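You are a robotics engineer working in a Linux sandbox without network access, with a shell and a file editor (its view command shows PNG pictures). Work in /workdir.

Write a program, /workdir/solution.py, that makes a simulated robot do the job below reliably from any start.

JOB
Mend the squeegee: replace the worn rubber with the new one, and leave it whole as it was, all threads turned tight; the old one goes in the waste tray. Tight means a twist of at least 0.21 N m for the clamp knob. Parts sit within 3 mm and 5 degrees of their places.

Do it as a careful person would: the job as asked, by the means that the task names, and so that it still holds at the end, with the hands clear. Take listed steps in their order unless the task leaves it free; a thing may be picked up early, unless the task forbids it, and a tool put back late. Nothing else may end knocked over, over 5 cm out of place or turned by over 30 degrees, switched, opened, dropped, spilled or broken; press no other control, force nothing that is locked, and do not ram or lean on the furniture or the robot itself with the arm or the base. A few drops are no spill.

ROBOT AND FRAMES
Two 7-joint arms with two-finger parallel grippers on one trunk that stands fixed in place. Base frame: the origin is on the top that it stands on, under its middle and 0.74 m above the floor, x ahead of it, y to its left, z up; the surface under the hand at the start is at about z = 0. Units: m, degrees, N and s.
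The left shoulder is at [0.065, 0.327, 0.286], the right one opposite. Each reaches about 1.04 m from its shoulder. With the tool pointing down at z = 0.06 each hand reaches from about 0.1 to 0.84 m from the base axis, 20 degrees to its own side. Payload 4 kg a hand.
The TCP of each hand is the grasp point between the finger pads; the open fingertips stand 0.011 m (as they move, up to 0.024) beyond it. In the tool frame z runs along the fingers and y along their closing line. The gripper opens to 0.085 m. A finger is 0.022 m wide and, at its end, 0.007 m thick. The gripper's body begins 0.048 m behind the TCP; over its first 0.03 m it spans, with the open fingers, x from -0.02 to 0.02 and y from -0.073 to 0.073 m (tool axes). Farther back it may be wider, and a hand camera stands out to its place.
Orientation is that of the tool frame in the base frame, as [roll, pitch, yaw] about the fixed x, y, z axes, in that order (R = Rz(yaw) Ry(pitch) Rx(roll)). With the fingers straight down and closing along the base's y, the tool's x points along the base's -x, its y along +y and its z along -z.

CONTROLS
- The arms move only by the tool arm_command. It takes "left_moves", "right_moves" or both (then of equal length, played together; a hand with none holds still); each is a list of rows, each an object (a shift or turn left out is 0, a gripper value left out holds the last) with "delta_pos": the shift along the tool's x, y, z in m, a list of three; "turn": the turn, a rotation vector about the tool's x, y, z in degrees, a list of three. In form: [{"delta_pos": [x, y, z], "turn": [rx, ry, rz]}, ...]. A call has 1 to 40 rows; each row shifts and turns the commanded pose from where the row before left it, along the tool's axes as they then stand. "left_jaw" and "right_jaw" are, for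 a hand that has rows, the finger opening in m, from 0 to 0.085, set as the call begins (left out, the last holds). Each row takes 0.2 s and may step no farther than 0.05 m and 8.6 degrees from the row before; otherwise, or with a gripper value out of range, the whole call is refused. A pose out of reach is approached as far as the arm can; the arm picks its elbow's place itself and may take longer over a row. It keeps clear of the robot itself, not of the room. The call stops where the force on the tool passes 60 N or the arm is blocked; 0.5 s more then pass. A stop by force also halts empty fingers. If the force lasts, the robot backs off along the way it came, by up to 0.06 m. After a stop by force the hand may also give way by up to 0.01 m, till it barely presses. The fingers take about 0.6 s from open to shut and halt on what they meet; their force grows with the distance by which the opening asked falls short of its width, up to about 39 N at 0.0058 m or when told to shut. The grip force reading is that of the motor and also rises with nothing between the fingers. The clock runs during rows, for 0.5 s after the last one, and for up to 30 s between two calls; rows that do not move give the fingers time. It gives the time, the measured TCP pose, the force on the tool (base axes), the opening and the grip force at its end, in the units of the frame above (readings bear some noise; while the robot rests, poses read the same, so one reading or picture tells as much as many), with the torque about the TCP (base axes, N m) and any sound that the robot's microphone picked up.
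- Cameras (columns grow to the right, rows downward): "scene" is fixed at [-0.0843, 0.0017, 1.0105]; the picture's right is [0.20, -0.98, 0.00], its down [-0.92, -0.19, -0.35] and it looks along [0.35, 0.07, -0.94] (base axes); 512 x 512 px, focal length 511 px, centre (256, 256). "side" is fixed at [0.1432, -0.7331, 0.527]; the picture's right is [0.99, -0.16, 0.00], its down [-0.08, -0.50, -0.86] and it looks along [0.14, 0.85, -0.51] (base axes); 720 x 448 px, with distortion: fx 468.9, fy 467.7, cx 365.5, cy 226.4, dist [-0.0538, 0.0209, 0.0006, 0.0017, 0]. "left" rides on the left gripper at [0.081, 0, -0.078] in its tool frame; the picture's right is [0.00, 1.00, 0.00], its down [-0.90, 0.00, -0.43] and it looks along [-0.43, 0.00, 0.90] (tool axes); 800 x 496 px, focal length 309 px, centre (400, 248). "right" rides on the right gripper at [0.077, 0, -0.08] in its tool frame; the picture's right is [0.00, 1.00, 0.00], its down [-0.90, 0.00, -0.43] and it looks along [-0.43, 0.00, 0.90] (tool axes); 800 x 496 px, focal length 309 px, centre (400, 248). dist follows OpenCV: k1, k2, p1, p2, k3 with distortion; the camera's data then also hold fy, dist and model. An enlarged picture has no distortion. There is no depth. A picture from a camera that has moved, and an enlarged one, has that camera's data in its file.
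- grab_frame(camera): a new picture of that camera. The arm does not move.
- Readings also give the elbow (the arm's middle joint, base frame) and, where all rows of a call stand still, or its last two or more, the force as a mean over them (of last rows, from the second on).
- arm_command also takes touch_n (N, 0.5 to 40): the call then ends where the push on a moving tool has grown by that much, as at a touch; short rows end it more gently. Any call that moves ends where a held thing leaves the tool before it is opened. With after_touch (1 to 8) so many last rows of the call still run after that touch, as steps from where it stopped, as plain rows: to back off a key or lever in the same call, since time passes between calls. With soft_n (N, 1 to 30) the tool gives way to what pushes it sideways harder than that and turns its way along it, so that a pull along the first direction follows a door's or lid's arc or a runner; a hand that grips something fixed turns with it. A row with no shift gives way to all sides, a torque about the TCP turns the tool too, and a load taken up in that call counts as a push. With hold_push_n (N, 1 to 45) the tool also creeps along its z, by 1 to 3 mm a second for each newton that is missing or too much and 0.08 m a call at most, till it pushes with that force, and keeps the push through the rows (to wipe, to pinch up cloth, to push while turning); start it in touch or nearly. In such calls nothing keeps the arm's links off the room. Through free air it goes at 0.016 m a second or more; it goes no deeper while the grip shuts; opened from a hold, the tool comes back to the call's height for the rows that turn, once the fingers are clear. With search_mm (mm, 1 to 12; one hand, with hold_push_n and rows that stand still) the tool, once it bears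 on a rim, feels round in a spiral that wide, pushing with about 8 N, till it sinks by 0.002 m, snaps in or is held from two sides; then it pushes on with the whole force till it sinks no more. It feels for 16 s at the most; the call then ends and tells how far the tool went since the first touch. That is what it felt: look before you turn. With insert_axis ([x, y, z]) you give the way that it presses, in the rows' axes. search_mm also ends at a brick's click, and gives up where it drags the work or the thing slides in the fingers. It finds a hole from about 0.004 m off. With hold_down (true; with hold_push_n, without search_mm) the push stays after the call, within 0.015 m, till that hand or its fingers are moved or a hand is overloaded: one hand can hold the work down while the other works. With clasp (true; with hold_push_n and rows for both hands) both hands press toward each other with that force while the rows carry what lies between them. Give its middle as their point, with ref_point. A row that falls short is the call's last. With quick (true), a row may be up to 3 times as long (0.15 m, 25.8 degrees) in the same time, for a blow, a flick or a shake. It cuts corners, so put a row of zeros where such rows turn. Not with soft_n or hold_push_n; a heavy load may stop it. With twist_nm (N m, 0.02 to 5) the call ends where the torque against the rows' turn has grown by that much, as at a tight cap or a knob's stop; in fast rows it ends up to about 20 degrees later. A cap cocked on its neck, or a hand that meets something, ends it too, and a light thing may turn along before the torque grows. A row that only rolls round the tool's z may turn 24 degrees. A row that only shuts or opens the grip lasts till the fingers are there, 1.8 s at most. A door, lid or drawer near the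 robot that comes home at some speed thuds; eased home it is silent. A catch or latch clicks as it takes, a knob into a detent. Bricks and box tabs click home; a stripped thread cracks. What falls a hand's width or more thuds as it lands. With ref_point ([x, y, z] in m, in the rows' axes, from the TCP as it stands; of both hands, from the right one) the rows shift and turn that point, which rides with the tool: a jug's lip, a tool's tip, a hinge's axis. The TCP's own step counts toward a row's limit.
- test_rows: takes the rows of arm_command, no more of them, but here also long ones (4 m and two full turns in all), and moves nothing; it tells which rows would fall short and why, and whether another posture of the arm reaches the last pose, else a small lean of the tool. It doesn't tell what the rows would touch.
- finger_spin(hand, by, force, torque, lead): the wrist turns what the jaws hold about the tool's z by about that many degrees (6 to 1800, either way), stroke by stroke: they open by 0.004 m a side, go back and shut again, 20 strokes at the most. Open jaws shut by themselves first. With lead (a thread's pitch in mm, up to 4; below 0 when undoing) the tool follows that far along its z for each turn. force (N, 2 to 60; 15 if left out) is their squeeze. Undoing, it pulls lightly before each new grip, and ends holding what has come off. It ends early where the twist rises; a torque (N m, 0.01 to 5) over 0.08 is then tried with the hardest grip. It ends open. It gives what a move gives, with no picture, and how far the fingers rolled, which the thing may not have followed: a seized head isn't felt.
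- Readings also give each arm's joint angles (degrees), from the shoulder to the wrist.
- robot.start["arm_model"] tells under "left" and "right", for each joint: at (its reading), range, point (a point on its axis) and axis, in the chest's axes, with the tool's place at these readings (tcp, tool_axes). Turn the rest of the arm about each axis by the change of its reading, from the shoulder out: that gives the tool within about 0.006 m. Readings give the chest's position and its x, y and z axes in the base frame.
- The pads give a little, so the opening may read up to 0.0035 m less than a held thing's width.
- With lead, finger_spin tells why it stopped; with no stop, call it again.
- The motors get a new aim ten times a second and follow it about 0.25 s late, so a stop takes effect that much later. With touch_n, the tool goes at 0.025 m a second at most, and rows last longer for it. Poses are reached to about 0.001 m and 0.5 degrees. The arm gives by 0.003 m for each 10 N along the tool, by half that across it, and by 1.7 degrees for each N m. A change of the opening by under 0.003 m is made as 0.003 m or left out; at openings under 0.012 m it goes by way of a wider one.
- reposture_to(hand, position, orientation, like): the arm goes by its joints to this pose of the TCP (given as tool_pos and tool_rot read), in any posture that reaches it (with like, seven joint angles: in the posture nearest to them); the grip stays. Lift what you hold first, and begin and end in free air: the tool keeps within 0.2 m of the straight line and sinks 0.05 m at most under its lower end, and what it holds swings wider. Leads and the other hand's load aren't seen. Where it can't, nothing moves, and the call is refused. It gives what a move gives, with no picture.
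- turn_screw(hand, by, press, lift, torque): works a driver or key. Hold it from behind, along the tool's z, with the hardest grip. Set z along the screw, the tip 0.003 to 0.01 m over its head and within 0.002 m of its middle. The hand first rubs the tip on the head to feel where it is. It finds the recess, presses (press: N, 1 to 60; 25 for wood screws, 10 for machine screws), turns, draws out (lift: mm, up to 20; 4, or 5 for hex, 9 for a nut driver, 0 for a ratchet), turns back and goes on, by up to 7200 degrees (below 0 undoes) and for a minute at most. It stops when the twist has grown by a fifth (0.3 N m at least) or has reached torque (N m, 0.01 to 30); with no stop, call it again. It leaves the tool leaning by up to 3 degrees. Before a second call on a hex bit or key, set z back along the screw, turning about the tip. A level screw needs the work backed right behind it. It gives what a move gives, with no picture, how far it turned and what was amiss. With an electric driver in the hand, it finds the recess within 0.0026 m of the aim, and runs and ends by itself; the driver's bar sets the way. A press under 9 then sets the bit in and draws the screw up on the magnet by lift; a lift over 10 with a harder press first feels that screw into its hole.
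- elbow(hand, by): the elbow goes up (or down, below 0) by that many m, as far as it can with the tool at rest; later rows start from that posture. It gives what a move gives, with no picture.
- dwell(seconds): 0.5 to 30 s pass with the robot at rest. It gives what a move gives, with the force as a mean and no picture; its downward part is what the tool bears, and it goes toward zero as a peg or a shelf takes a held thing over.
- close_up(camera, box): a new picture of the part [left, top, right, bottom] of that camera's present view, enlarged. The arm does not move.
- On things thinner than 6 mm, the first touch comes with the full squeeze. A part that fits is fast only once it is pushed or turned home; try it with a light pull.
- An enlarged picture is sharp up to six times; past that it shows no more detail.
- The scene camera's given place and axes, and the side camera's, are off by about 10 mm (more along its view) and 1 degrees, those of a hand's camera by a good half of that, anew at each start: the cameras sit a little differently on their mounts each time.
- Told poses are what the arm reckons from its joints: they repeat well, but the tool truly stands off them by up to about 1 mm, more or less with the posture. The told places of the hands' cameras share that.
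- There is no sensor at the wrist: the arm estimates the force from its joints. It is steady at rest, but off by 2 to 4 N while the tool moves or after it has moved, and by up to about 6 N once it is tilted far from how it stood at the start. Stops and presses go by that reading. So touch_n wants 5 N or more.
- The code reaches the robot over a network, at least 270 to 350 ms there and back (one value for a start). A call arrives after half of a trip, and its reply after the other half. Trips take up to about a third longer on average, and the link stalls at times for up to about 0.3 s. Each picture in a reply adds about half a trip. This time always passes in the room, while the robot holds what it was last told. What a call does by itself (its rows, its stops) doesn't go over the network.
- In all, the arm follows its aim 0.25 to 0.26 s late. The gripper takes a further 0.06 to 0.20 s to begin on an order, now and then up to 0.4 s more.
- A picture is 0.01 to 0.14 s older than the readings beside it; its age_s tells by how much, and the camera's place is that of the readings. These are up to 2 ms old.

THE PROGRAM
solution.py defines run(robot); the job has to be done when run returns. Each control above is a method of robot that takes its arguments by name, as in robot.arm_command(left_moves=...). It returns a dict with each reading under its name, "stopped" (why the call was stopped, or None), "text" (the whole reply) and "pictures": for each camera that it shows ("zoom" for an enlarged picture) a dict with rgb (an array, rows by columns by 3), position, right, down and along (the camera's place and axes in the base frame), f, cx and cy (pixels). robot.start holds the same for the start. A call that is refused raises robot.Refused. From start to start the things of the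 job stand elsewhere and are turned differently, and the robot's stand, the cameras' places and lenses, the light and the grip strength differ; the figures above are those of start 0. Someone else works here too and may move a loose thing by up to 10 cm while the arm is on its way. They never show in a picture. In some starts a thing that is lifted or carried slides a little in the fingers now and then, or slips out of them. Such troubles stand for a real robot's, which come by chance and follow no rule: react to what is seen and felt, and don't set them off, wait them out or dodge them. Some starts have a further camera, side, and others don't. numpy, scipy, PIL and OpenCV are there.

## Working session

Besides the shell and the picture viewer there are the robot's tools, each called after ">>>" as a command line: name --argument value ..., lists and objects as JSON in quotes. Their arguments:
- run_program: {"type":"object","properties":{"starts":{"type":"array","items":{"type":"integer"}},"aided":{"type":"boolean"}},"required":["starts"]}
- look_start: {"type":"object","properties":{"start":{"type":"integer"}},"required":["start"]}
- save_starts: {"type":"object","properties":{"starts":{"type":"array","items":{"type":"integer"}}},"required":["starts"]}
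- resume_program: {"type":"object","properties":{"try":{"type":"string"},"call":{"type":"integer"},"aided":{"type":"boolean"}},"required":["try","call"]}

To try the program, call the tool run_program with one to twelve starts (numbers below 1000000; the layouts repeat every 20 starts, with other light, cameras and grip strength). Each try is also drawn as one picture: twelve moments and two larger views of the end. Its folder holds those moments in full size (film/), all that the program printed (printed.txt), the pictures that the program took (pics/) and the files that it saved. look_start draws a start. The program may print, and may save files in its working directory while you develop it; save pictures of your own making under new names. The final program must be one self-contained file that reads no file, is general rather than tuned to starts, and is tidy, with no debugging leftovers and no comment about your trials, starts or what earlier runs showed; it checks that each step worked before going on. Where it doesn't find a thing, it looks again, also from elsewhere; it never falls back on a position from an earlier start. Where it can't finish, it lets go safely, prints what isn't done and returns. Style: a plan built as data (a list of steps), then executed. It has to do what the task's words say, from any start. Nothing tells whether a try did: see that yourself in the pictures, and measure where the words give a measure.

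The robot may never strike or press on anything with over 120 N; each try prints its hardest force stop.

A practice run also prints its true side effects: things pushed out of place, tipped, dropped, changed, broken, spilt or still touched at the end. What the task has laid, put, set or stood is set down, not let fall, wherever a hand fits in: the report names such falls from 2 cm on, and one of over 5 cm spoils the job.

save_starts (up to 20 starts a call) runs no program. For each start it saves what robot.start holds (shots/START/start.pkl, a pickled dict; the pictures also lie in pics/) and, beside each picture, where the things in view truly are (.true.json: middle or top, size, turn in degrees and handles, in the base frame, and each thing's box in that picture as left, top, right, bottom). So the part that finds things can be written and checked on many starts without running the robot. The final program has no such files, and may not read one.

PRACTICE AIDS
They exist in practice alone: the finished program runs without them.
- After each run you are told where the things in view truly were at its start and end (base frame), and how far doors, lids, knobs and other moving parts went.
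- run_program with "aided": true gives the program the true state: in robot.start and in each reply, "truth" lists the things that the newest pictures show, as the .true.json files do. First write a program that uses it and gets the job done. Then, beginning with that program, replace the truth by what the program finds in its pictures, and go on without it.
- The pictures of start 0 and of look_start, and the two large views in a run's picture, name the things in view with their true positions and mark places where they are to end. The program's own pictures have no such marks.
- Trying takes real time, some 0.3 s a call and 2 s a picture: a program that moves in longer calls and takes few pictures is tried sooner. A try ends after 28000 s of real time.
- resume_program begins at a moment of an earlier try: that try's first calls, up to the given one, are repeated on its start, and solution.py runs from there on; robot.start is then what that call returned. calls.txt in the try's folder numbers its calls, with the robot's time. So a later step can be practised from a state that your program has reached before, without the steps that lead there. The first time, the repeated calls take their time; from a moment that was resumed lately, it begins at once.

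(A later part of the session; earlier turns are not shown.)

```bash
cd /workdir; ls; ls src dev runs; cat src/a_parts.py; cat src/b_vision.py
```

```text
dev
pics
runs
shots
solution.py
src
start0
summ.py
dev:
aided.py
col.py
fix.pkl
lib.py
mont.py
p1.py
p2.py
p3.py
p4.py
p5.py
p6.py
p7.py
t1.py
t2.py
t3.py
t4.py
tools.py
v0.py

runs:
002_start1
003_start1
004_start1
005_start1
006_start1
007_start1
008_start1
009_start0
009_start7

src:
a_parts.py
b_vision.py
"""Mend the squeegee: take it apart, swap the rubber and clamp it together again.

Lengths are in metres and angles in degrees, in the robot's base frame. The squeegee's own
frame has x along it and y from the rubber towards the holder's back wall.
"""
from collections import namedtuple

import cv2
import numpy as np
from scipy.ndimage import gaussian_filter1d
from scipy.optimize import least_squares
from scipy.spatial import ConvexHull
from scipy.spatial.transform import Rotation

# ---------------------------------------------------------------------------------- the parts

# A flat, oblong thing. Its colour is a range of log(red / green) and of log(blue / green),
# and its tint is the mix of channels in which it stands out from what lies round it.
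Slab = namedtuple("Slab", "name length width thickness colour tint")

NEW_RUBBER = Slab("new rubber", 0.2, 0.05, 0.01, ((-9, -0.42), (-9, -0.2)), (-0.5, 1, -0.5))
WORN_RUBBER = Slab("worn rubber", 0.2, 0.05, 0.01, ((-0.42, 0.03), (-9, -0.33)), (-0.5, 1, -0.5))
BAR = Slab("clamp bar", 0.2, 0.057, 0.005, ((0.85, 9), (-9, 0.03)), (1, -1, 0))
TRAY = Slab("waste tray", 0.26, 0.13, 0.03, ((0.65, 9), (-0.1, 9)), (1, -1, 0))
FIXTURE = Slab("fixture", 0.25, 0.115, 0.02, ((-9, -0.06), (0.16, 9)), (-1, 0, 1))

STUD_X, STUD_Y, STUD_TOP, STUD_TIP_RADIUS = 0.066, 0.008, 0.049, 0.0023
FIXTURE_Y = -0.011
SLOT_Y, SLOT_TOP = -0.0303, 0.03
BAR_Y, BAR_TOP, BAR_BLOCK = -0.006, 0.0345, 0.016
KNOB_TOP, KNOB_HEIGHT, KNOB_WIDTH, RING_RADIUS = 0.055, 0.021, 0.03, 0.0045
THREAD_PITCH, THREAD_TURNS = 0.001, 6
REST_TOP, TRAY_FLOOR = 0.014, 0.004
TIGHT_NM = 0.21

UP = np.array([0.0, 0.0, 1.0])


class Trouble(Exception):
    """A step did not work."""


def unit(angle):
    return np.array([np.cos(np.radians(angle)), np.sin(np.radians(angle)), 0.0])


def heading(vector):
    return np.degrees(np.arctan2(vector[1], vector[0]))


def wrap(angle, period=360):
    return (angle + period / 2) % period - period / 2


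def at(point, z):
    return np.array([point[0], point[1], z])


def apart(a, b):
    """The level distance between two points."""
    return np.hypot(a[0] - b[0], a[1] - b[1])


class Place(namedtuple("Place", "p yaw pitch", defaults=(0.0,))):
    """Where a thing is: the middle of its top, the heading of its length and its slope."""

    @property
    def axes(self):
        return Rotation.from_euler("ZY", [self.yaw, self.pitch], degrees=True).as_matrix()

    def point(self, x, y, z=0.0):
        return self.p + self.axes @ [x, y, z]

    def local(self, points):
        return (points - self.p) @ self.axes

    def corners(self, length, width):
        return np.array([self.point(i * length / 2, j * width / 2) for i in (-1, 1) for j in (-1, 1)])

    def gap(self, points, length, width):
        """How far points lie outside the oblong of this size."""
        beyond = np.abs(self.local(points)[..., :2]) - [length / 2, width / 2]
        return np.linalg.norm(np.maximum(beyond, 0), axis=-1)


# ------------------------------------------------------------------------------------- seeing


def fingertip(opening):
    """How far the fingertips stand beyond the TCP."""
    return np.sqrt(0.057 ** 2 - (opening / 2 - 0.006) ** 2) - 0.033


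class View:
    """A picture with its camera; for a hand's camera also the tool's pose and opening."""

    def __init__(self, picture, correction=np.zeros(6), tool=None):
        self.rgb = picture["rgb"].astype(np.float32)
        self.focal = picture["f"]
        self.centre = np.array([picture["cx"], picture["cy"]]) - 0.5
        told = np.array([picture["right"], picture["down"], picture["along"]]).T
        self.told = Rotation.from_matrix(told).as_matrix(), np.array(picture["position"])
        self.tool = tool
        self.correct(correction)

    def correct(self, correction):
        """Turn and shift the camera on its mount."""
        axes, eye = self.told
        self.axes = axes @ Rotation.from_rotvec(correction[:3]).as_matrix()
        self.eye = eye + axes @ correction[3:]

    def pixel(self, points):
        seen = (points - self.eye) @ self.axes
        return self.centre + self.focal * seen[..., :2] / np.maximum(seen[..., 2:], 1e-3)

    def ray(self, pixels):
        slope = (pixels - self.centre) / self.focal
        return np.concatenate([slope, np.ones_like(slope[..., :1])], -1) @ self.axes.T

    def on_level(self, pixels, z):
        ray = self.ray(pixels)
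        return self.eye + ray * (z - self.eye[2]) / np.minimum(ray[..., 2:], -0.05)

    def relevel(self, points, z):
        """Where the lines of sight to these points meet another level."""
        return self.on_level(self.pixel(points), z)

    def sample(self, points):
        pixels = self.pixel(points).astype(np.float32)
        return cv2.remap(self.rgb, pixels[..., 0], pixels[..., 1], cv2.INTER_LINEAR)

    def shows(self, points):
        """Which points lie in the picture and not behind the fingers."""
        pixels = self.pixel(points)
        shown = np.all((pixels > 2) & (pixels < np.array(self.rgb.shape[1::-1]) - 3), axis=-1)
        if self.tool:
            position, axes, opening = self.tool
            eye, points = (self.eye - position) @ axes, (points - position) @ axes
            for face in (0.013, -0.013):
                part = (eye[0] - face) / np.maximum(eye[0] - points[..., 0], 1e-6)
                cross = eye + part[..., None] * (points - eye)
                blocked = (np.abs(cross[..., 1]) > opening / 2 - 0.002) | (cross[..., 2] < -0.035)
                shown &= ~((part < 1.02) & blocked & (cross[..., 2] < fingertip(opening) + 0.004))
        return shown

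    def mask(self, colour):
        return has_colour(cv2.GaussianBlur(self.rgb, (0, 0), 0.8), colour)


def has_colour(rgb, colour):
    logs = np.log(rgb + 4)
    (red_low, red_high), (blue_low, blue_high) = colour
    red, blue = logs[..., 0] - logs[..., 1], logs[..., 2] - logs[..., 1]
    return (red > red_low) & (red < red_high) & (blue > blue_low) & (blue < blue_high)


def lattice(place, half_length, half_width, spacing):
    x = np.arange(-half_length, half_length + spacing / 2, spacing)
    y = np.arange(-half_width, half_width + spacing / 2, spacing)
    return place.p + x[None, :, None] * place.axes[:, 0] + y[:, None, None] * place.axes[:, 1]


def edge_offsets(view, points, normals, reach, tint):
    """Where along each normal the tint falls most steeply, and how steeply."""
    steps = np.linspace(-reach, reach, 41)
    profile = view.sample(points[:, None] + normals[:, None] * steps[None, :, None]) @ np.array(tint, float)
    fall = -gaussian_filter1d(profile, 2.0, axis=1, order=1, mode="nearest")
    peak = fall.argmax(axis=1)[:, None]
    weight = np.maximum(fall - 0.5 * fall.max(axis=1, keepdims=True), 0) * (np.abs(np.arange(41) - peak) <= 6)
    return (weight * steps).sum(axis=1) / (weight.sum(axis=1) + 1e-9), fall.max(axis=1)


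def blobs(view, slab, level, join=0.004):
    """Patches of a slab's colour as (place, length, width), supposing that they lie at this level."""
    size = 2 * int(join * view.focal / (view.eye[2] - level) / 2) + 1
    mask = cv2.morphologyEx(view.mask(slab.colour).astype(np.uint8), cv2.MORPH_OPEN, np.ones((2, 2), np.uint8))
    mask = cv2.morphologyEx(mask, cv2.MORPH_CLOSE, np.ones((size, size), np.uint8))
    found = []
    for contour in cv2.findContours(mask, cv2.RETR_EXTERNAL, cv2.CHAIN_APPROX_NONE)[0]:
        if len(contour) < 30:
            continue
        outline = view.on_level(contour[:, 0] - 0.5, level)[:, :2].astype(np.float32)
        middle, sides, angle = cv2.minAreaRect(outline)
        if min(sides) > 0.015 and max(sides) > 0.04:
            found.append((Place(at(middle, level), angle + 90 * (sides[1] > sides[0])), max(sides), min(sides)))
    return found


def fit_slab(view, slab, guess, reaches=(0.012, 0.005, 0.002), stiff=False):
    """Fit the outline of a slab's top to the picture; None unless the outline is really there.

    With stiff, the height and slope stay as guessed.
    """
    along, across = np.linspace(-0.46, 0.46, 40) * slab.length, np.linspace(-0.36, 0.36, 16) * slab.width
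    outline, normals, sides = [], [], []
    for sign in (-1, 1):
        outline += [(x, sign * slab.width / 2, 0) for x in along] + [(sign * slab.length / 2, y, 0) for y in across]
        normals += [(0, sign, 0)] * len(along) + [(sign, 0, 0)] * len(across)
        sides += [1 + sign] * len(along) + [2 + sign] * len(across)
    outline, normals, sides = np.array(outline), np.array(normals, float), np.array(sides)
    start = np.r_[guess.p, guess.yaw, guess.pitch]
    leeway = np.array([1, 1, 2e-6, 1e3, 2e-3] if stiff else [1, 1, 0.02, 1e3, 10])
    place = guess

    for reach in reaches:
        points, outward = place.p + outline @ place.axes.T, normals @ place.axes.T
        offsets, steepness = edge_offsets(view, points, outward, reach, slab.tint)
        shown = view.shows(points)
        used = shown & (steepness > 0.6)
        if used.sum() < 25:
            return None
        rays = view.ray(view.pixel(points + outward * offsets[:, None]))[used]

        def misses(values):
            trial = Place(values[:3], values[3], values[4])
            eye, ways = trial.local(view.eye), rays @ trial.axes
            return ((eye - ways * (eye[2] / ways[:, 2:]) - outline[used]) * normals[used]).sum(axis=1)

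        scale = reach / 8
        fit = least_squares(lambda v: np.r_[misses(v) / scale, (v - start) / leeway * 2e-4 / scale],
                            np.r_[place.p, place.yaw, place.pitch], loss="cauchy",
                            x_scale=[1e-3, 1e-3, 1e-3, 0.5, 0.5], max_nfev=40)
        place = Place(fit.x[:3], fit.x[3], fit.x[4])

    good = np.abs(misses(fit.x)) < max(0.0006, 0.7 * np.linalg.norm(place.p - view.eye) / view.focal)
    counts = np.bincount(sides[used][good], minlength=4)
    if good.sum() < 0.62 * shown.sum() or min(counts[0], counts[2]) < 8 or max(counts[1], counts[3]) < 7:
        return None
    return place


def find_slabs(view, slab, level):
    """Every whole slab of this kind in a close picture, at whatever height it lies."""
    found = []
    for rough, length, width in blobs(view, slab, level):
        height = view.eye[2] - (view.eye[2] - level) * slab.length / length
        guesses = [rough] if abs(length / slab.length - 1) < 0.1 else []
        if -0.01 < height < 0.09 and 0.7 < width / length * slab.length / slab.width < 1.6:
            guesses.append(Place(view.relevel(rough.p, height), rough.yaw))
        for guess in guesses:
            place = fit_slab(view, slab, guess)
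            if place and -0.01 < place.p[2] < 0.09:
                found.append(place)
                break
    return found


def bar_heading(view, bar):
    """The bar's place, headed so that its holes lie on the side of its y."""
    dips = []
    for side in (1, -1):
        spots = np.array([[bar.point(x, side * (STUD_Y - BAR_Y)) for x in (end * STUD_X, end * 0.085)] for end in (-1, 1)])
        redness = view.sample(spots) @ np.array(BAR.tint, float)
        dips.append(((1 - redness[:, 0] / np.maximum(redness[:, 1], 1)) * view.shows(spots).all(axis=1)).max())
    return bar if dips[0] > dips[1] else Place(bar.p, bar.yaw + 180, -bar.pitch)


def fit_circle(view, centre, radius, reach, tint):
    """The middle and radius of a bright disc, and the part of its rim that was seen."""
    normals = np.array([unit(angle) for angle in np.arange(0, 360, 7.5)])
    for _ in range(2):
        offsets, steepness = edge_offsets(view, centre + normals * radius, normals, reach, tint)
        fit = least_squares(lambda v: (normals[:, :2] @ v[:2] + v[2] - offsets) / 1e-4, np.zeros(3),
                            loss="cauchy", x_scale=1e-3)
        centre = centre + at(fit.x, 0)
    return centre, radius + fit.x[2], np.mean((np.abs(fit.fun) < 3) & (steepness > 0.3))


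def annulus(inner, outer, spacing):
    half = int(outer / spacing) + 1
    radii = np.hypot(*np.mgrid[-half:half + 1, -half:half + 1]) * spacing
    kernel = ((radii >= inner) & (radii < outer)).astype(np.float32)
    return kernel / kernel.sum()


def find_rings(view, near, reach):
    """The brass rings of upright knobs whose tops are level with a point, the clearest first."""
    spacing = 0.0004 if reach < 0.06 else 0.0007
    points = lattice(Place(near, 0), reach + 0.012, reach + 0.012, spacing)
    rgb = view.sample(points)
    brass = rgb[..., :2].min(axis=-1) - rgb[..., 2]
    ring, head = annulus(0.0032, 0.0044, spacing), annulus(0.0062, 0.0108, spacing)
    score = cv2.filter2D(brass, -1, ring) - 2 * cv2.filter2D(np.abs(brass), -1, head)
    score[cv2.filter2D(rgb[..., 0], -1, ring) < 1.4 * cv2.filter2D(rgb[..., 0], -1, head)] = 0
    found = []
    while score.max() > 5 and len(found) < 4:
        peak = points[np.unravel_index(score.argmax(), score.shape)]
        score[np.linalg.norm(points - peak, axis=-1) < 0.015] = 0
        centre, radius, seen = fit_circle(view, peak, RING_RADIUS, 0.0014, (0.6, 0.4, 0))
        if seen > 0.6 and abs(radius - RING_RADIUS) < 0.0007:
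            found.append(centre)
    return found


def find_stud(view, near, reach=0.004):
    """The bright tip of a stud, or None."""
    spacing = 0.0002
    points = lattice(Place(near, 0), reach + 0.004, reach + 0.004, spacing)
    grey = view.sample(points)[..., 1]
    rim = annulus(STUD_TIP_RADIUS + 0.0001, STUD_TIP_RADIUS + 0.0008, spacing)
    tip = cv2.filter2D(grey, -1, annulus(0, STUD_TIP_RADIUS - 0.0003, spacing))
    rows, columns = np.indices(rim.shape) - len(rim) // 2
    quarters = [rim * (np.cos(np.arctan2(rows, columns) - angle) > 0.7) for angle in np.arange(8) * np.pi / 4]
    contrast = np.array([tip - cv2.filter2D(grey, -1, quarter / quarter.sum()) for quarter in quarters])
    score = (contrast.mean(axis=0) + contrast.min(axis=0)) * (np.linalg.norm(points - near, axis=-1) < reach)
    if score.max() < 5:
        return None
    peak = points[np.unravel_index(score.argmax(), score.shape)]
    centre, radius, seen = fit_circle(view, peak, STUD_TIP_RADIUS, 0.0008, (0, 1, 0))
    return centre if seen > 0.6 and abs(radius - STUD_TIP_RADIUS) < 0.0005 else None


def holder_from(ends):
    """The squeegee's frame, from the two knobs or studs in the order of its x."""
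    yaw = heading(ends[1] - ends[0])
    return Place(at((ends[0] + ends[1]) / 2 - STUD_Y * unit(yaw + 90), 0), yaw)


def find_fixture(view):
    """The squeegee's frame, roughly: a blue oblong round a red bar, the rubber at its front."""
    for place, length, width in blobs(view, FIXTURE, FIXTURE.thickness, join=0.012):
        if not (0.22 < length < 0.33 and 0.085 < width < 0.145):
            continue
        for bar, bar_length, _ in blobs(view, BAR._replace(colour=((0.85, 9), (-9, 9))), BAR_TOP):
            if apart(bar.p, place.p) < 0.04 and 0.17 < bar_length < 0.23:
                points = lattice(bar, 0.09, 0.05, 0.002)
                worn = has_colour(view.sample(points), WORN_RUBBER.colour)
                if worn.sum() > 20:
                    yaw = bar.yaw + 180 * (bar.local(points[worn])[:, 1].mean() > 0)
                    return Place(at(bar.p - BAR_Y * unit(yaw + 90), 0), wrap(yaw))
    return None


def solve_mount(sightings, knobs):
    """The correction of a camera's mount that makes all its sightings of the two knobs agree."""
    def misses(values):
        errors = []
        for view, index, pixel in sightings:
            view.correct(values[:6])
            errors += list(view.on_level(pixel, KNOB_TOP)[:2] - values[6:].reshape(2, 2)[index])
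        return np.r_[np.array(errors) / 0.0003, values[:3] / 0.012, values[3:6] / 0.008]

    fit = least_squares(misses, np.r_[np.zeros(6), knobs[0][:2], knobs[1][:2]], x_scale=1e-3)
    return fit.x[:6], [at(xy, KNOB_TOP) for xy in fit.x[6:].reshape(2, 2)], np.abs(fit.fun[:-6]).max() * 0.0003
```

```bash
cd /workdir; cat dev/aided.py; cat dev/tools.py; cat dev/t3.py; cat dev/t4.py
```

```text
import numpy as np, json, time
from scipy.spatial.transform import Rotation as Rot
np.set_printoptions(precision=4, suppress=True)
def down(yaw):
    return Rot.from_euler('z', yaw, degrees=True).as_matrix() @ np.diag([-1., 1., -1.])
def unit(a): return np.array([np.cos(np.radians(a)), np.sin(np.radians(a)), 0.])
def extra(r):
    keys = ('t:', 'left_', 'right_', 'chest', 'left joints', 'right joints')
    return ' | '.join(l for l in r['text'].split('\n') if not l.startswith(keys))
STILL = {'delta_pos': [0, 0, 0]}
class Arm:
    def __init__(s, robot, hand):
        s.robot, s.hand = robot, hand
        s.sg = 1 if hand == 'left' else -1
        s.sh = np.array([0.065, 0.33 * s.sg])
        s.take(robot.start); s.cp = s.p.copy(); s.yaw = 0.; s.held = None
    def take(s, r):
        s.r = r
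        s.p = np.array(r[s.hand + '_tool_pos'])
        s.R = Rot.from_euler('xyz', r[s.hand + '_tool_rot'], degrees=True).as_matrix()
        s.w = r[s.hand + '_grip_width']; s.T = np.array(r[s.hand + '_ft_torque'])
        return r
    def az(s, p): return np.degrees(np.arctan2(p[1] - s.sh[1], p[0] - s.sh[0]))
    def span(s, p):
        a = s.az(p); return (a + 25, a + 335) if s.sg > 0 else (a - 335, a - 25)
    def yaws(s, p, yaw, period=180):
        lo, hi = s.span(p); return [y for y in yaw + period * np.arange(-6, 7) if lo <= y <= hi]
    def go(s, p, yaw=None, jaw=None, step=0.04, **kw):
        p = np.array(p, float); yaw = s.yaw if yaw is None else yaw
        n = int(max(1, np.ceil(np.linalg.norm(p - s.cp) / step), np.ceil(abs(yaw - s.yaw) / 8)))
        rows = [{'delta_pos': (down(s.yaw + (yaw - s.yaw) * i / n).T @ (p - s.cp) / n).tolist(), 'turn': [0, 0, -(yaw - s.yaw) / n]} for i in range(n)]
        long = np.linalg.norm(p - s.cp) > 0.08
        s.cp, s.yaw = p, yaw
        while rows:
            a = {s.hand + '_moves': rows[:40]}; rows = rows[40:]
            if jaw is not None: a[s.hand + '_jaw'] = jaw
            r = s.take(s.robot.arm_command(**a, **kw))
            if r['stopped']: break
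        err = np.linalg.norm(s.p - p)
        if r['stopped'] or long or err > 0.003:
            s.cp = s.p.copy()
            if r['stopped'] and 'touch_n' in kw: s.cp[:2] = p[:2]
        if (r['stopped'] and 'as much as was asked' not in r['stopped']) or (not r['stopped'] and (err > 0.003 or extra(r))):
            print('!!', s.hand, r['t'], p, yaw, s.p, r[s.hand + '_tool_rot'], r[s.hand + '_joint angles'], extra(r))
        s.watch()
        return r
    def watch(s):
        if s.held:
            ts = [t for t in s.r['truth'] if t['name'] == s.held]
            if not ts: return
            t = min(ts, key=lambda t: np.linalg.norm(np.array(t['centre']) - s.p))
            rel = s.R.T @ (np.array(t['centre']) - s.p); v = np.r_[rel * 1000, t['tilt']]
            if s.rel is None or np.abs(v - s.rel).max() > 2.2:
                print('  held' if s.rel is None else '  SLID', s.held, s.r['t'], s.p, np.round(v, 1), t['centre'], t['yaw'], s.w); s.rel = v
    def fine(s, p, yaw=None):
        for i in range(2):
            if np.linalg.norm(s.p - p) < 0.0004: break
            s.cp = s.p.copy(); s.go(p, yaw)
    def jaw(s, w):
        return s.take(s.robot.arm_command(**{s.hand + '_moves': [STILL], s.hand + '_jaw': w}))
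    def roll(s, by, jaw, dz=0.):
        n = int(np.ceil(abs(by) / 24))
        r = s.take(s.robot.arm_command(**{s.hand + '_moves': [STILL] * 2 + [{'turn': [0, 0, -by / n]}] * n + [{'delta_pos': [0, 0, -dz]}], s.hand + '_jaw': jaw}))
        s.yaw += by; s.cp = s.cp + [0, 0, dz]
        if extra(r): print('roll', extra(r))
        return r
    def pic(s, tag, box=None):
        r = s.robot.grab_frame(camera=s.hand) if box is None else s.robot.close_up(camera=s.hand, box=box)
        import pickle
        pickle.dump(dict(pic=list(r['pictures'].values())[0], p=s.p, R=s.R, w=s.w, truth=r['truth'], hand=s.hand), open(f'v{len(LOG):03d}_{tag}.pkl', 'wb')); LOG.append(tag)
        return r
LOG = []
def get(r, name, near=None):
    ts = [t for t in r['truth'] if t['name'] == name]
    if near is not None: ts.sort(key=lambda t: np.linalg.norm(np.array(t.get('centre', t.get('top')))[:2] - near[:2]))
    return np.array(ts[0].get('centre', ts[0].get('top'))), ts[0]['yaw'], ts[0].get('tilt')
def at(p, z): return np.array([p[0], p[1], z])
def run(robot):
    t0 = time.time()
    R = Arm(robot, 'right'); L = Arm(robot, 'left')
    c, fy, _ = get(robot.start, 'squeegee holder'); a, b = unit(fy), unit(fy + 90)
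    new, ny, _ = get(robot.start, 'new rubber'); tray, ty, _ = get(robot.start, 'waste')
    def home(H):
        H.go(at(H.cp, 0.33)); p = np.array([0.33, 0.42 * H.sg, 0.33]); H.go(p, min(H.yaws(p, 90 * H.sg, 360), key=abs))
    home(L); home(R); robot.grab_frame(camera='scene')
    N = L if new[1] > 0 else R
    for H in ([L, R] if N is L else [R]):
        ys = H.yaws(c, fy); y0 = min(ys, key=abs); y1 = y0 + 180 * H.sg
        H.go(at(c, 0.33), y0)
        for y, z, s in ((y0, 0.2, 0.03), (y0, 0.11, -0.02), ((y0 + y1) / 2, 0.16, 0.02), (y1, 0.2, -0.03), (y1, 0.11, 0.02)):
            H.go(at(c + s * unit(y + 90), z), y); H.pic('cal', [200, 60, 600, 390])
        if H is L: H.go(at(c, .2), y0); home(L)
    H = R
    def window(p):
        lo, hi = H.span(p); m = min(np.clip(fy + 90 + 360 * np.arange(-2, 3), lo + 60, hi - 60), key=lambda m: abs((m - fy - 90 + 180) % 360 - 180)); return m - 60, m + 60
    def lay(H, p, z, jaw):
        H.go(at(p, z + 0.008)); H.go(at(p, z - 0.006), step=0.002, touch_n=5); print('laid at', H.p[2] - z); H.held = None; H.jaw(jaw); H.go(at(p, 0.11))
    spots = [c - 0.125 * b + 0.06 * a, c - 0.125 * b + 0.13 * a]
    barspot = c - 0.125 * b - 0.1 * a
    for sgn, spot in zip((1, -1), spots):
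        k = c + sgn * 0.066 * a + 0.008 * b
        lo, hi = window(k); H.go(at(k, 0.10), lo, jaw=0.05); r = H.pic('knob_on', [300, 180, 500, 340]); k = get(r, 'clamp knob', k)[0]
        H.go(at(k, 0.064), step=0.02); H.fine(at(k, 0.064))
        for i in range(17):
            H.roll(120, 0., 0.00033); H.roll(-120, 0.042)
        print('unscrewed', H.r['t'], H.p, get(H.r, 'clamp knob', k))
        for i in range(8):
            r = H.take(robot.finger_spin(hand=H.hand, by=-120, force=30, lead=-1.0, torque=0.6)); H.cp = H.p.copy()
            H.yaw += (np.degrees(np.arctan2(-H.R[1, 0], -H.R[0, 0])) - H.yaw + 90) % 360 - 90
            print('spin', r['t'], H.p, H.yaw, extra(r), get(r, 'clamp knob', k))
            if r['stopped']: break
            H.roll(lo - H.yaw, 0.042)
        rv = Rot.from_matrix(H.R.T @ down(H.yaw)).as_rotvec(degrees=True)
        H.take(robot.arm_command(**{H.hand + '_moves': [{'turn': rv.tolist()}]}))
        H.held, H.rel = 'clamp knob', None
        H.go(at(H.cp, 0.082), step=0.01); H.pic('knob_held', [300, 200, 500, 400])
        y = min(H.yaws(spot, H.yaw, 30), key=lambda y: abs(y - H.yaw))
        H.go(at(spot, 0.082), y); lay(H, spot, 0.031, 0.046)
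    def carry(H, name, p, yaw, jaw, z, q, qyaw, zq, open_to):
        opts = [(y, y2) for y in H.yaws(p, yaw) for y2 in H.yaws(q, y + (qyaw - yaw + 90) % 180 - 90, 360)]
        y, y2 = min(opts, key=lambda o: abs(o[0] - H.yaw) + abs(o[0] - o[1]))
        H.go(at(p, 0.12), y, jaw=jaw); r = H.pic('before_' + name.split()[0])
        p2, yaw2, _ = get(r, name)
        if np.linalg.norm(p2[:2] - p[:2]) > 0.004: print('MOVED', name, p, p2, yaw, yaw2, r['t'])
        p = p2; y += (yaw2 - yaw + 90) % 180 - 90
        H.go(at(p, z + 0.035), y); H.fine(at(p, z + 0.035)); r = H.pic('near_' + name.split()[0])
        p2, yaw2, _ = get(r, name)
        if np.linalg.norm(p2[:2] - p[:2]) > 0.004: print('MOVED2', name, p, p2, yaw, yaw2, r['t'])
        H.go(at(p, z), step=0.02); H.jaw(0.); H.held, H.rel = name, None; H.watch()
        H.go(at(p, 0.09), step=0.02); H.pic('held_' + name.split()[0]); H.go(at(q, 0.09), y2)
        H.fine(at(q, max(zq + 0.024, 0.06))); H.pic('over_' + name.split()[0])
        lay(H, q, zq, open_to); H.pic('after_' + name.split()[0])
    bar = get(H.pic('no_knobs'), 'clamp bar')[0]
    carry(H, 'clamp bar', bar, fy, 0.04, 0.061, barspot, fy, 0.032, 0.04)
    r = robot.grab_frame(camera='scene'); t2, ty2, _ = get(r, 'waste'); print('tray', tray, t2)
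    carry(H, 'worn rubber', get(r, 'worn rubber')[0], fy, 0.066, 0.0425, t2, ty2, 0.0265, 0.066)
    if N is L: home(R); L.go(at(new, 0.33))
    c = get(N.pic('far_new'), 'squeegee holder')[0] if False else get(robot.grab_frame(camera='scene'), 'squeegee holder')[0]
    carry(N, 'new rubber', new, ny, 0.075, 0.0365, c - 0.0303 * b, fy, 0.0425, 0.064)
    if N is L: home(L); R.go(at(barspot, 0.2))
    r = robot.grab_frame(camera='scene'); c = get(r, 'squeegee holder')[0]
    carry(H, 'clamp bar', get(r, 'clamp bar')[0], fy, 0.04, 0.032, c - 0.006 * b, fy, 0.061, 0.04)
    for sgn, spot in zip((1, -1), spots):
        k = c + sgn * 0.066 * a + 0.008 * b; lo, hi = window(k)
        H.go(at(k, 0.10), hi); r = H.pic('stud', [300, 180, 500, 340]); k = get(r, 'squeegee holder')[0] + sgn * 0.066 * a + 0.008 * b
        y = min(H.yaws(spot, H.yaw, 30), key=lambda y: abs(y - H.yaw))
        H.go(at(spot, 0.10), y, jaw=0.05); p = get(H.pic('knob_lies'), 'clamp knob', spot)[0]
        if np.linalg.norm(p[:2] - spot[:2]) > 0.004: print('MOVED knob', spot, p)
        H.go(at(p, 0.05)); H.fine(at(p, 0.05)); H.go(at(p, 0.031)); H.jaw(0.); H.held, H.rel = 'clamp knob', None; H.watch()
        H.go(at(p, 0.085), step=0.02); H.go(at(k, 0.085), hi); H.fine(at(k, 0.083)); H.pic('knob_over', [300, 200, 500, 400])
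        H.go(at(k, 0.065), step=0.002, touch_n=5); print('knob at', H.p)
        if H.p[2] > 0.075:
            r = H.take(robot.arm_command(**{H.hand + '_moves': [STILL] * 3}, hold_push_n=8, search_mm=3)); print(extra(r), H.p); H.cp = H.p.copy()
        H.held = None; H.cp[2] = H.p[2]
        for i in range(17):
            H.roll(-120, 0., -0.00035); H.roll(120, 0.042)
        print('down', H.p, get(H.pic('knob_down', [300, 200, 500, 400]), 'clamp knob', k))
        data = []
        for j in range(3):
            H.jaw(0.)
            for i in range(20):
                r = H.take(robot.arm_command(**{H.hand + '_moves': [{'turn': [0, 0, 6]}]})); H.yaw -= 6; data.append((float(H.T[2]), get(r, 'clamp knob', k)[1]))
                if 'sound' in r['text']: print(extra(r))
            H.roll(120, 0.042)
        print('TQ', data)
        H.go(at(k, 0.12))
    home(H); print('real', time.time() - t0)
import pickle, glob, numpy as np, cv2
from PIL import Image
def load(run, pat):
    return [pickle.load(open(f,'rb')) for f in sorted(glob.glob(f'/workdir/runs/{run}/v*{pat}*.pkl'))]
def sheet(ims, cols, sc=1.0, out='/tmp/a.png'):
    ims=[cv2.resize(np.ascontiguousarray(i if i.ndim==3 else np.dstack([i]*3)),None,fx=sc,fy=sc,interpolation=cv2.INTER_AREA if sc<1 else cv2.INTER_CUBIC) for i in ims]
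    h=max(i.shape[0] for i in ims); w=max(i.shape[1] for i in ims)
    M=np.zeros((h*((len(ims)+cols-1)//cols),w*cols,3),np.uint8)
    for k,i in enumerate(ims): M[(k//cols)*h:(k//cols)*h+i.shape[0],(k%cols)*w:(k%cols)*w+i.shape[1]]=i
    Image.fromarray(M).save(out)
from tools import *
import json, time
exec(open('../src/a_parts.py').read()+open('../src/b_vision.py').read())
np.set_printoptions(precision=1,suppress=True,linewidth=170)
F=pickle.load(open('fix.pkl','rb'))
def truth(x,n): return [t for t in x['truth'] if t['name']==n]
def V(x,run): return View(x['pic'],F[run,x['hand']],(x['p'],x['R'],x['w']))
for run in ('009_start0','009_start7'):
    for tag,slab,lev in (('before_clamp',BAR,.034),('near_clamp',BAR,.034),('held_clamp',BAR,.06),('over_clamp',BAR,.04),('before_new',NEW_RUBBER,.024),('near_new',NEW_RUBBER,.024),('held_new',NEW_RUBBER,.07),('after_new',NEW_RUBBER,.03)):
        for x in load(run,tag):
            if (run,x['hand']) not in F or not truth(x,slab.name): continue
            v=V(x,run); t=truth(x,slab.name)[0]; t0=time.time()
            f=find_slabs(v,slab,lev)
            if slab is BAR: f=[bar_heading(v,p) for p in f]
            top=t['centre'][2]+(0.005 if slab is not BAR else -0.0055)
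            print(run[-1],tag,[( (p.p-at(t['centre'],top))*1e3, round(float(wrap(p.yaw-t['yaw'],360 if slab is BAR else 180)),2), round(float(p.pitch),2)) for p in f],t['tilt'],round(time.time()-t0,2))
    for tag in ('no_knobs','before_clamp','before_worn','near_worn','after_new','stud'):
        for x in load(run,tag):
            if not truth(x,'squeegee holder'): continue
            v=V(x,run); t=truth(x,'squeegee holder')[0]; h=Place(at(t['centre'],0),t['yaw']); o=[]
            for e in (-1,1):
                g=h.point(e*STUD_X,STUD_Y,STUD_TOP)
                if v.shows(g):
                    s=find_stud(v,g); o.append(None if s is None else ((s-g)[:2]*1e3, round(fit_circle(v,s,STUD_TIP_RADIUS,.0008,(0,1,0))[1]*1e3,2)))
            if o: print(run[-1],tag,o)
from tools import *
import json
exec(open('../src/a_parts.py').read()+open('../src/b_vision.py').read())
np.set_printoptions(precision=0,suppress=True,linewidth=170)
for s in range(20):
    d=pickle.load(open(f'../shots/{s}/start.pkl','rb')); T={t['name']:t for f in glob.glob(f'../shots/{s}/pics/*.true.json') for t in json.load(open(f))['things']}
    v=View(d['pictures']['scene']); f=find_fixture(v); h=T['squeegee holder']
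    def show(slab,lev,c): return [(round(apart(p.p,c)*1e3),round(l*1e3),round(w*1e3)) for p,l,w in blobs(v,slab,lev) if l>0.09]
    print(s,None if f is None else ((f.p-h['centre'])[:2]*1e3,round(float(wrap(f.yaw-h['yaw'])))),'new',show(NEW_RUBBER,.024,T['new rubber']['centre']),'tray',[b for b in show(TRAY,.03,T['waste']['top']) if b[2]>70])
```

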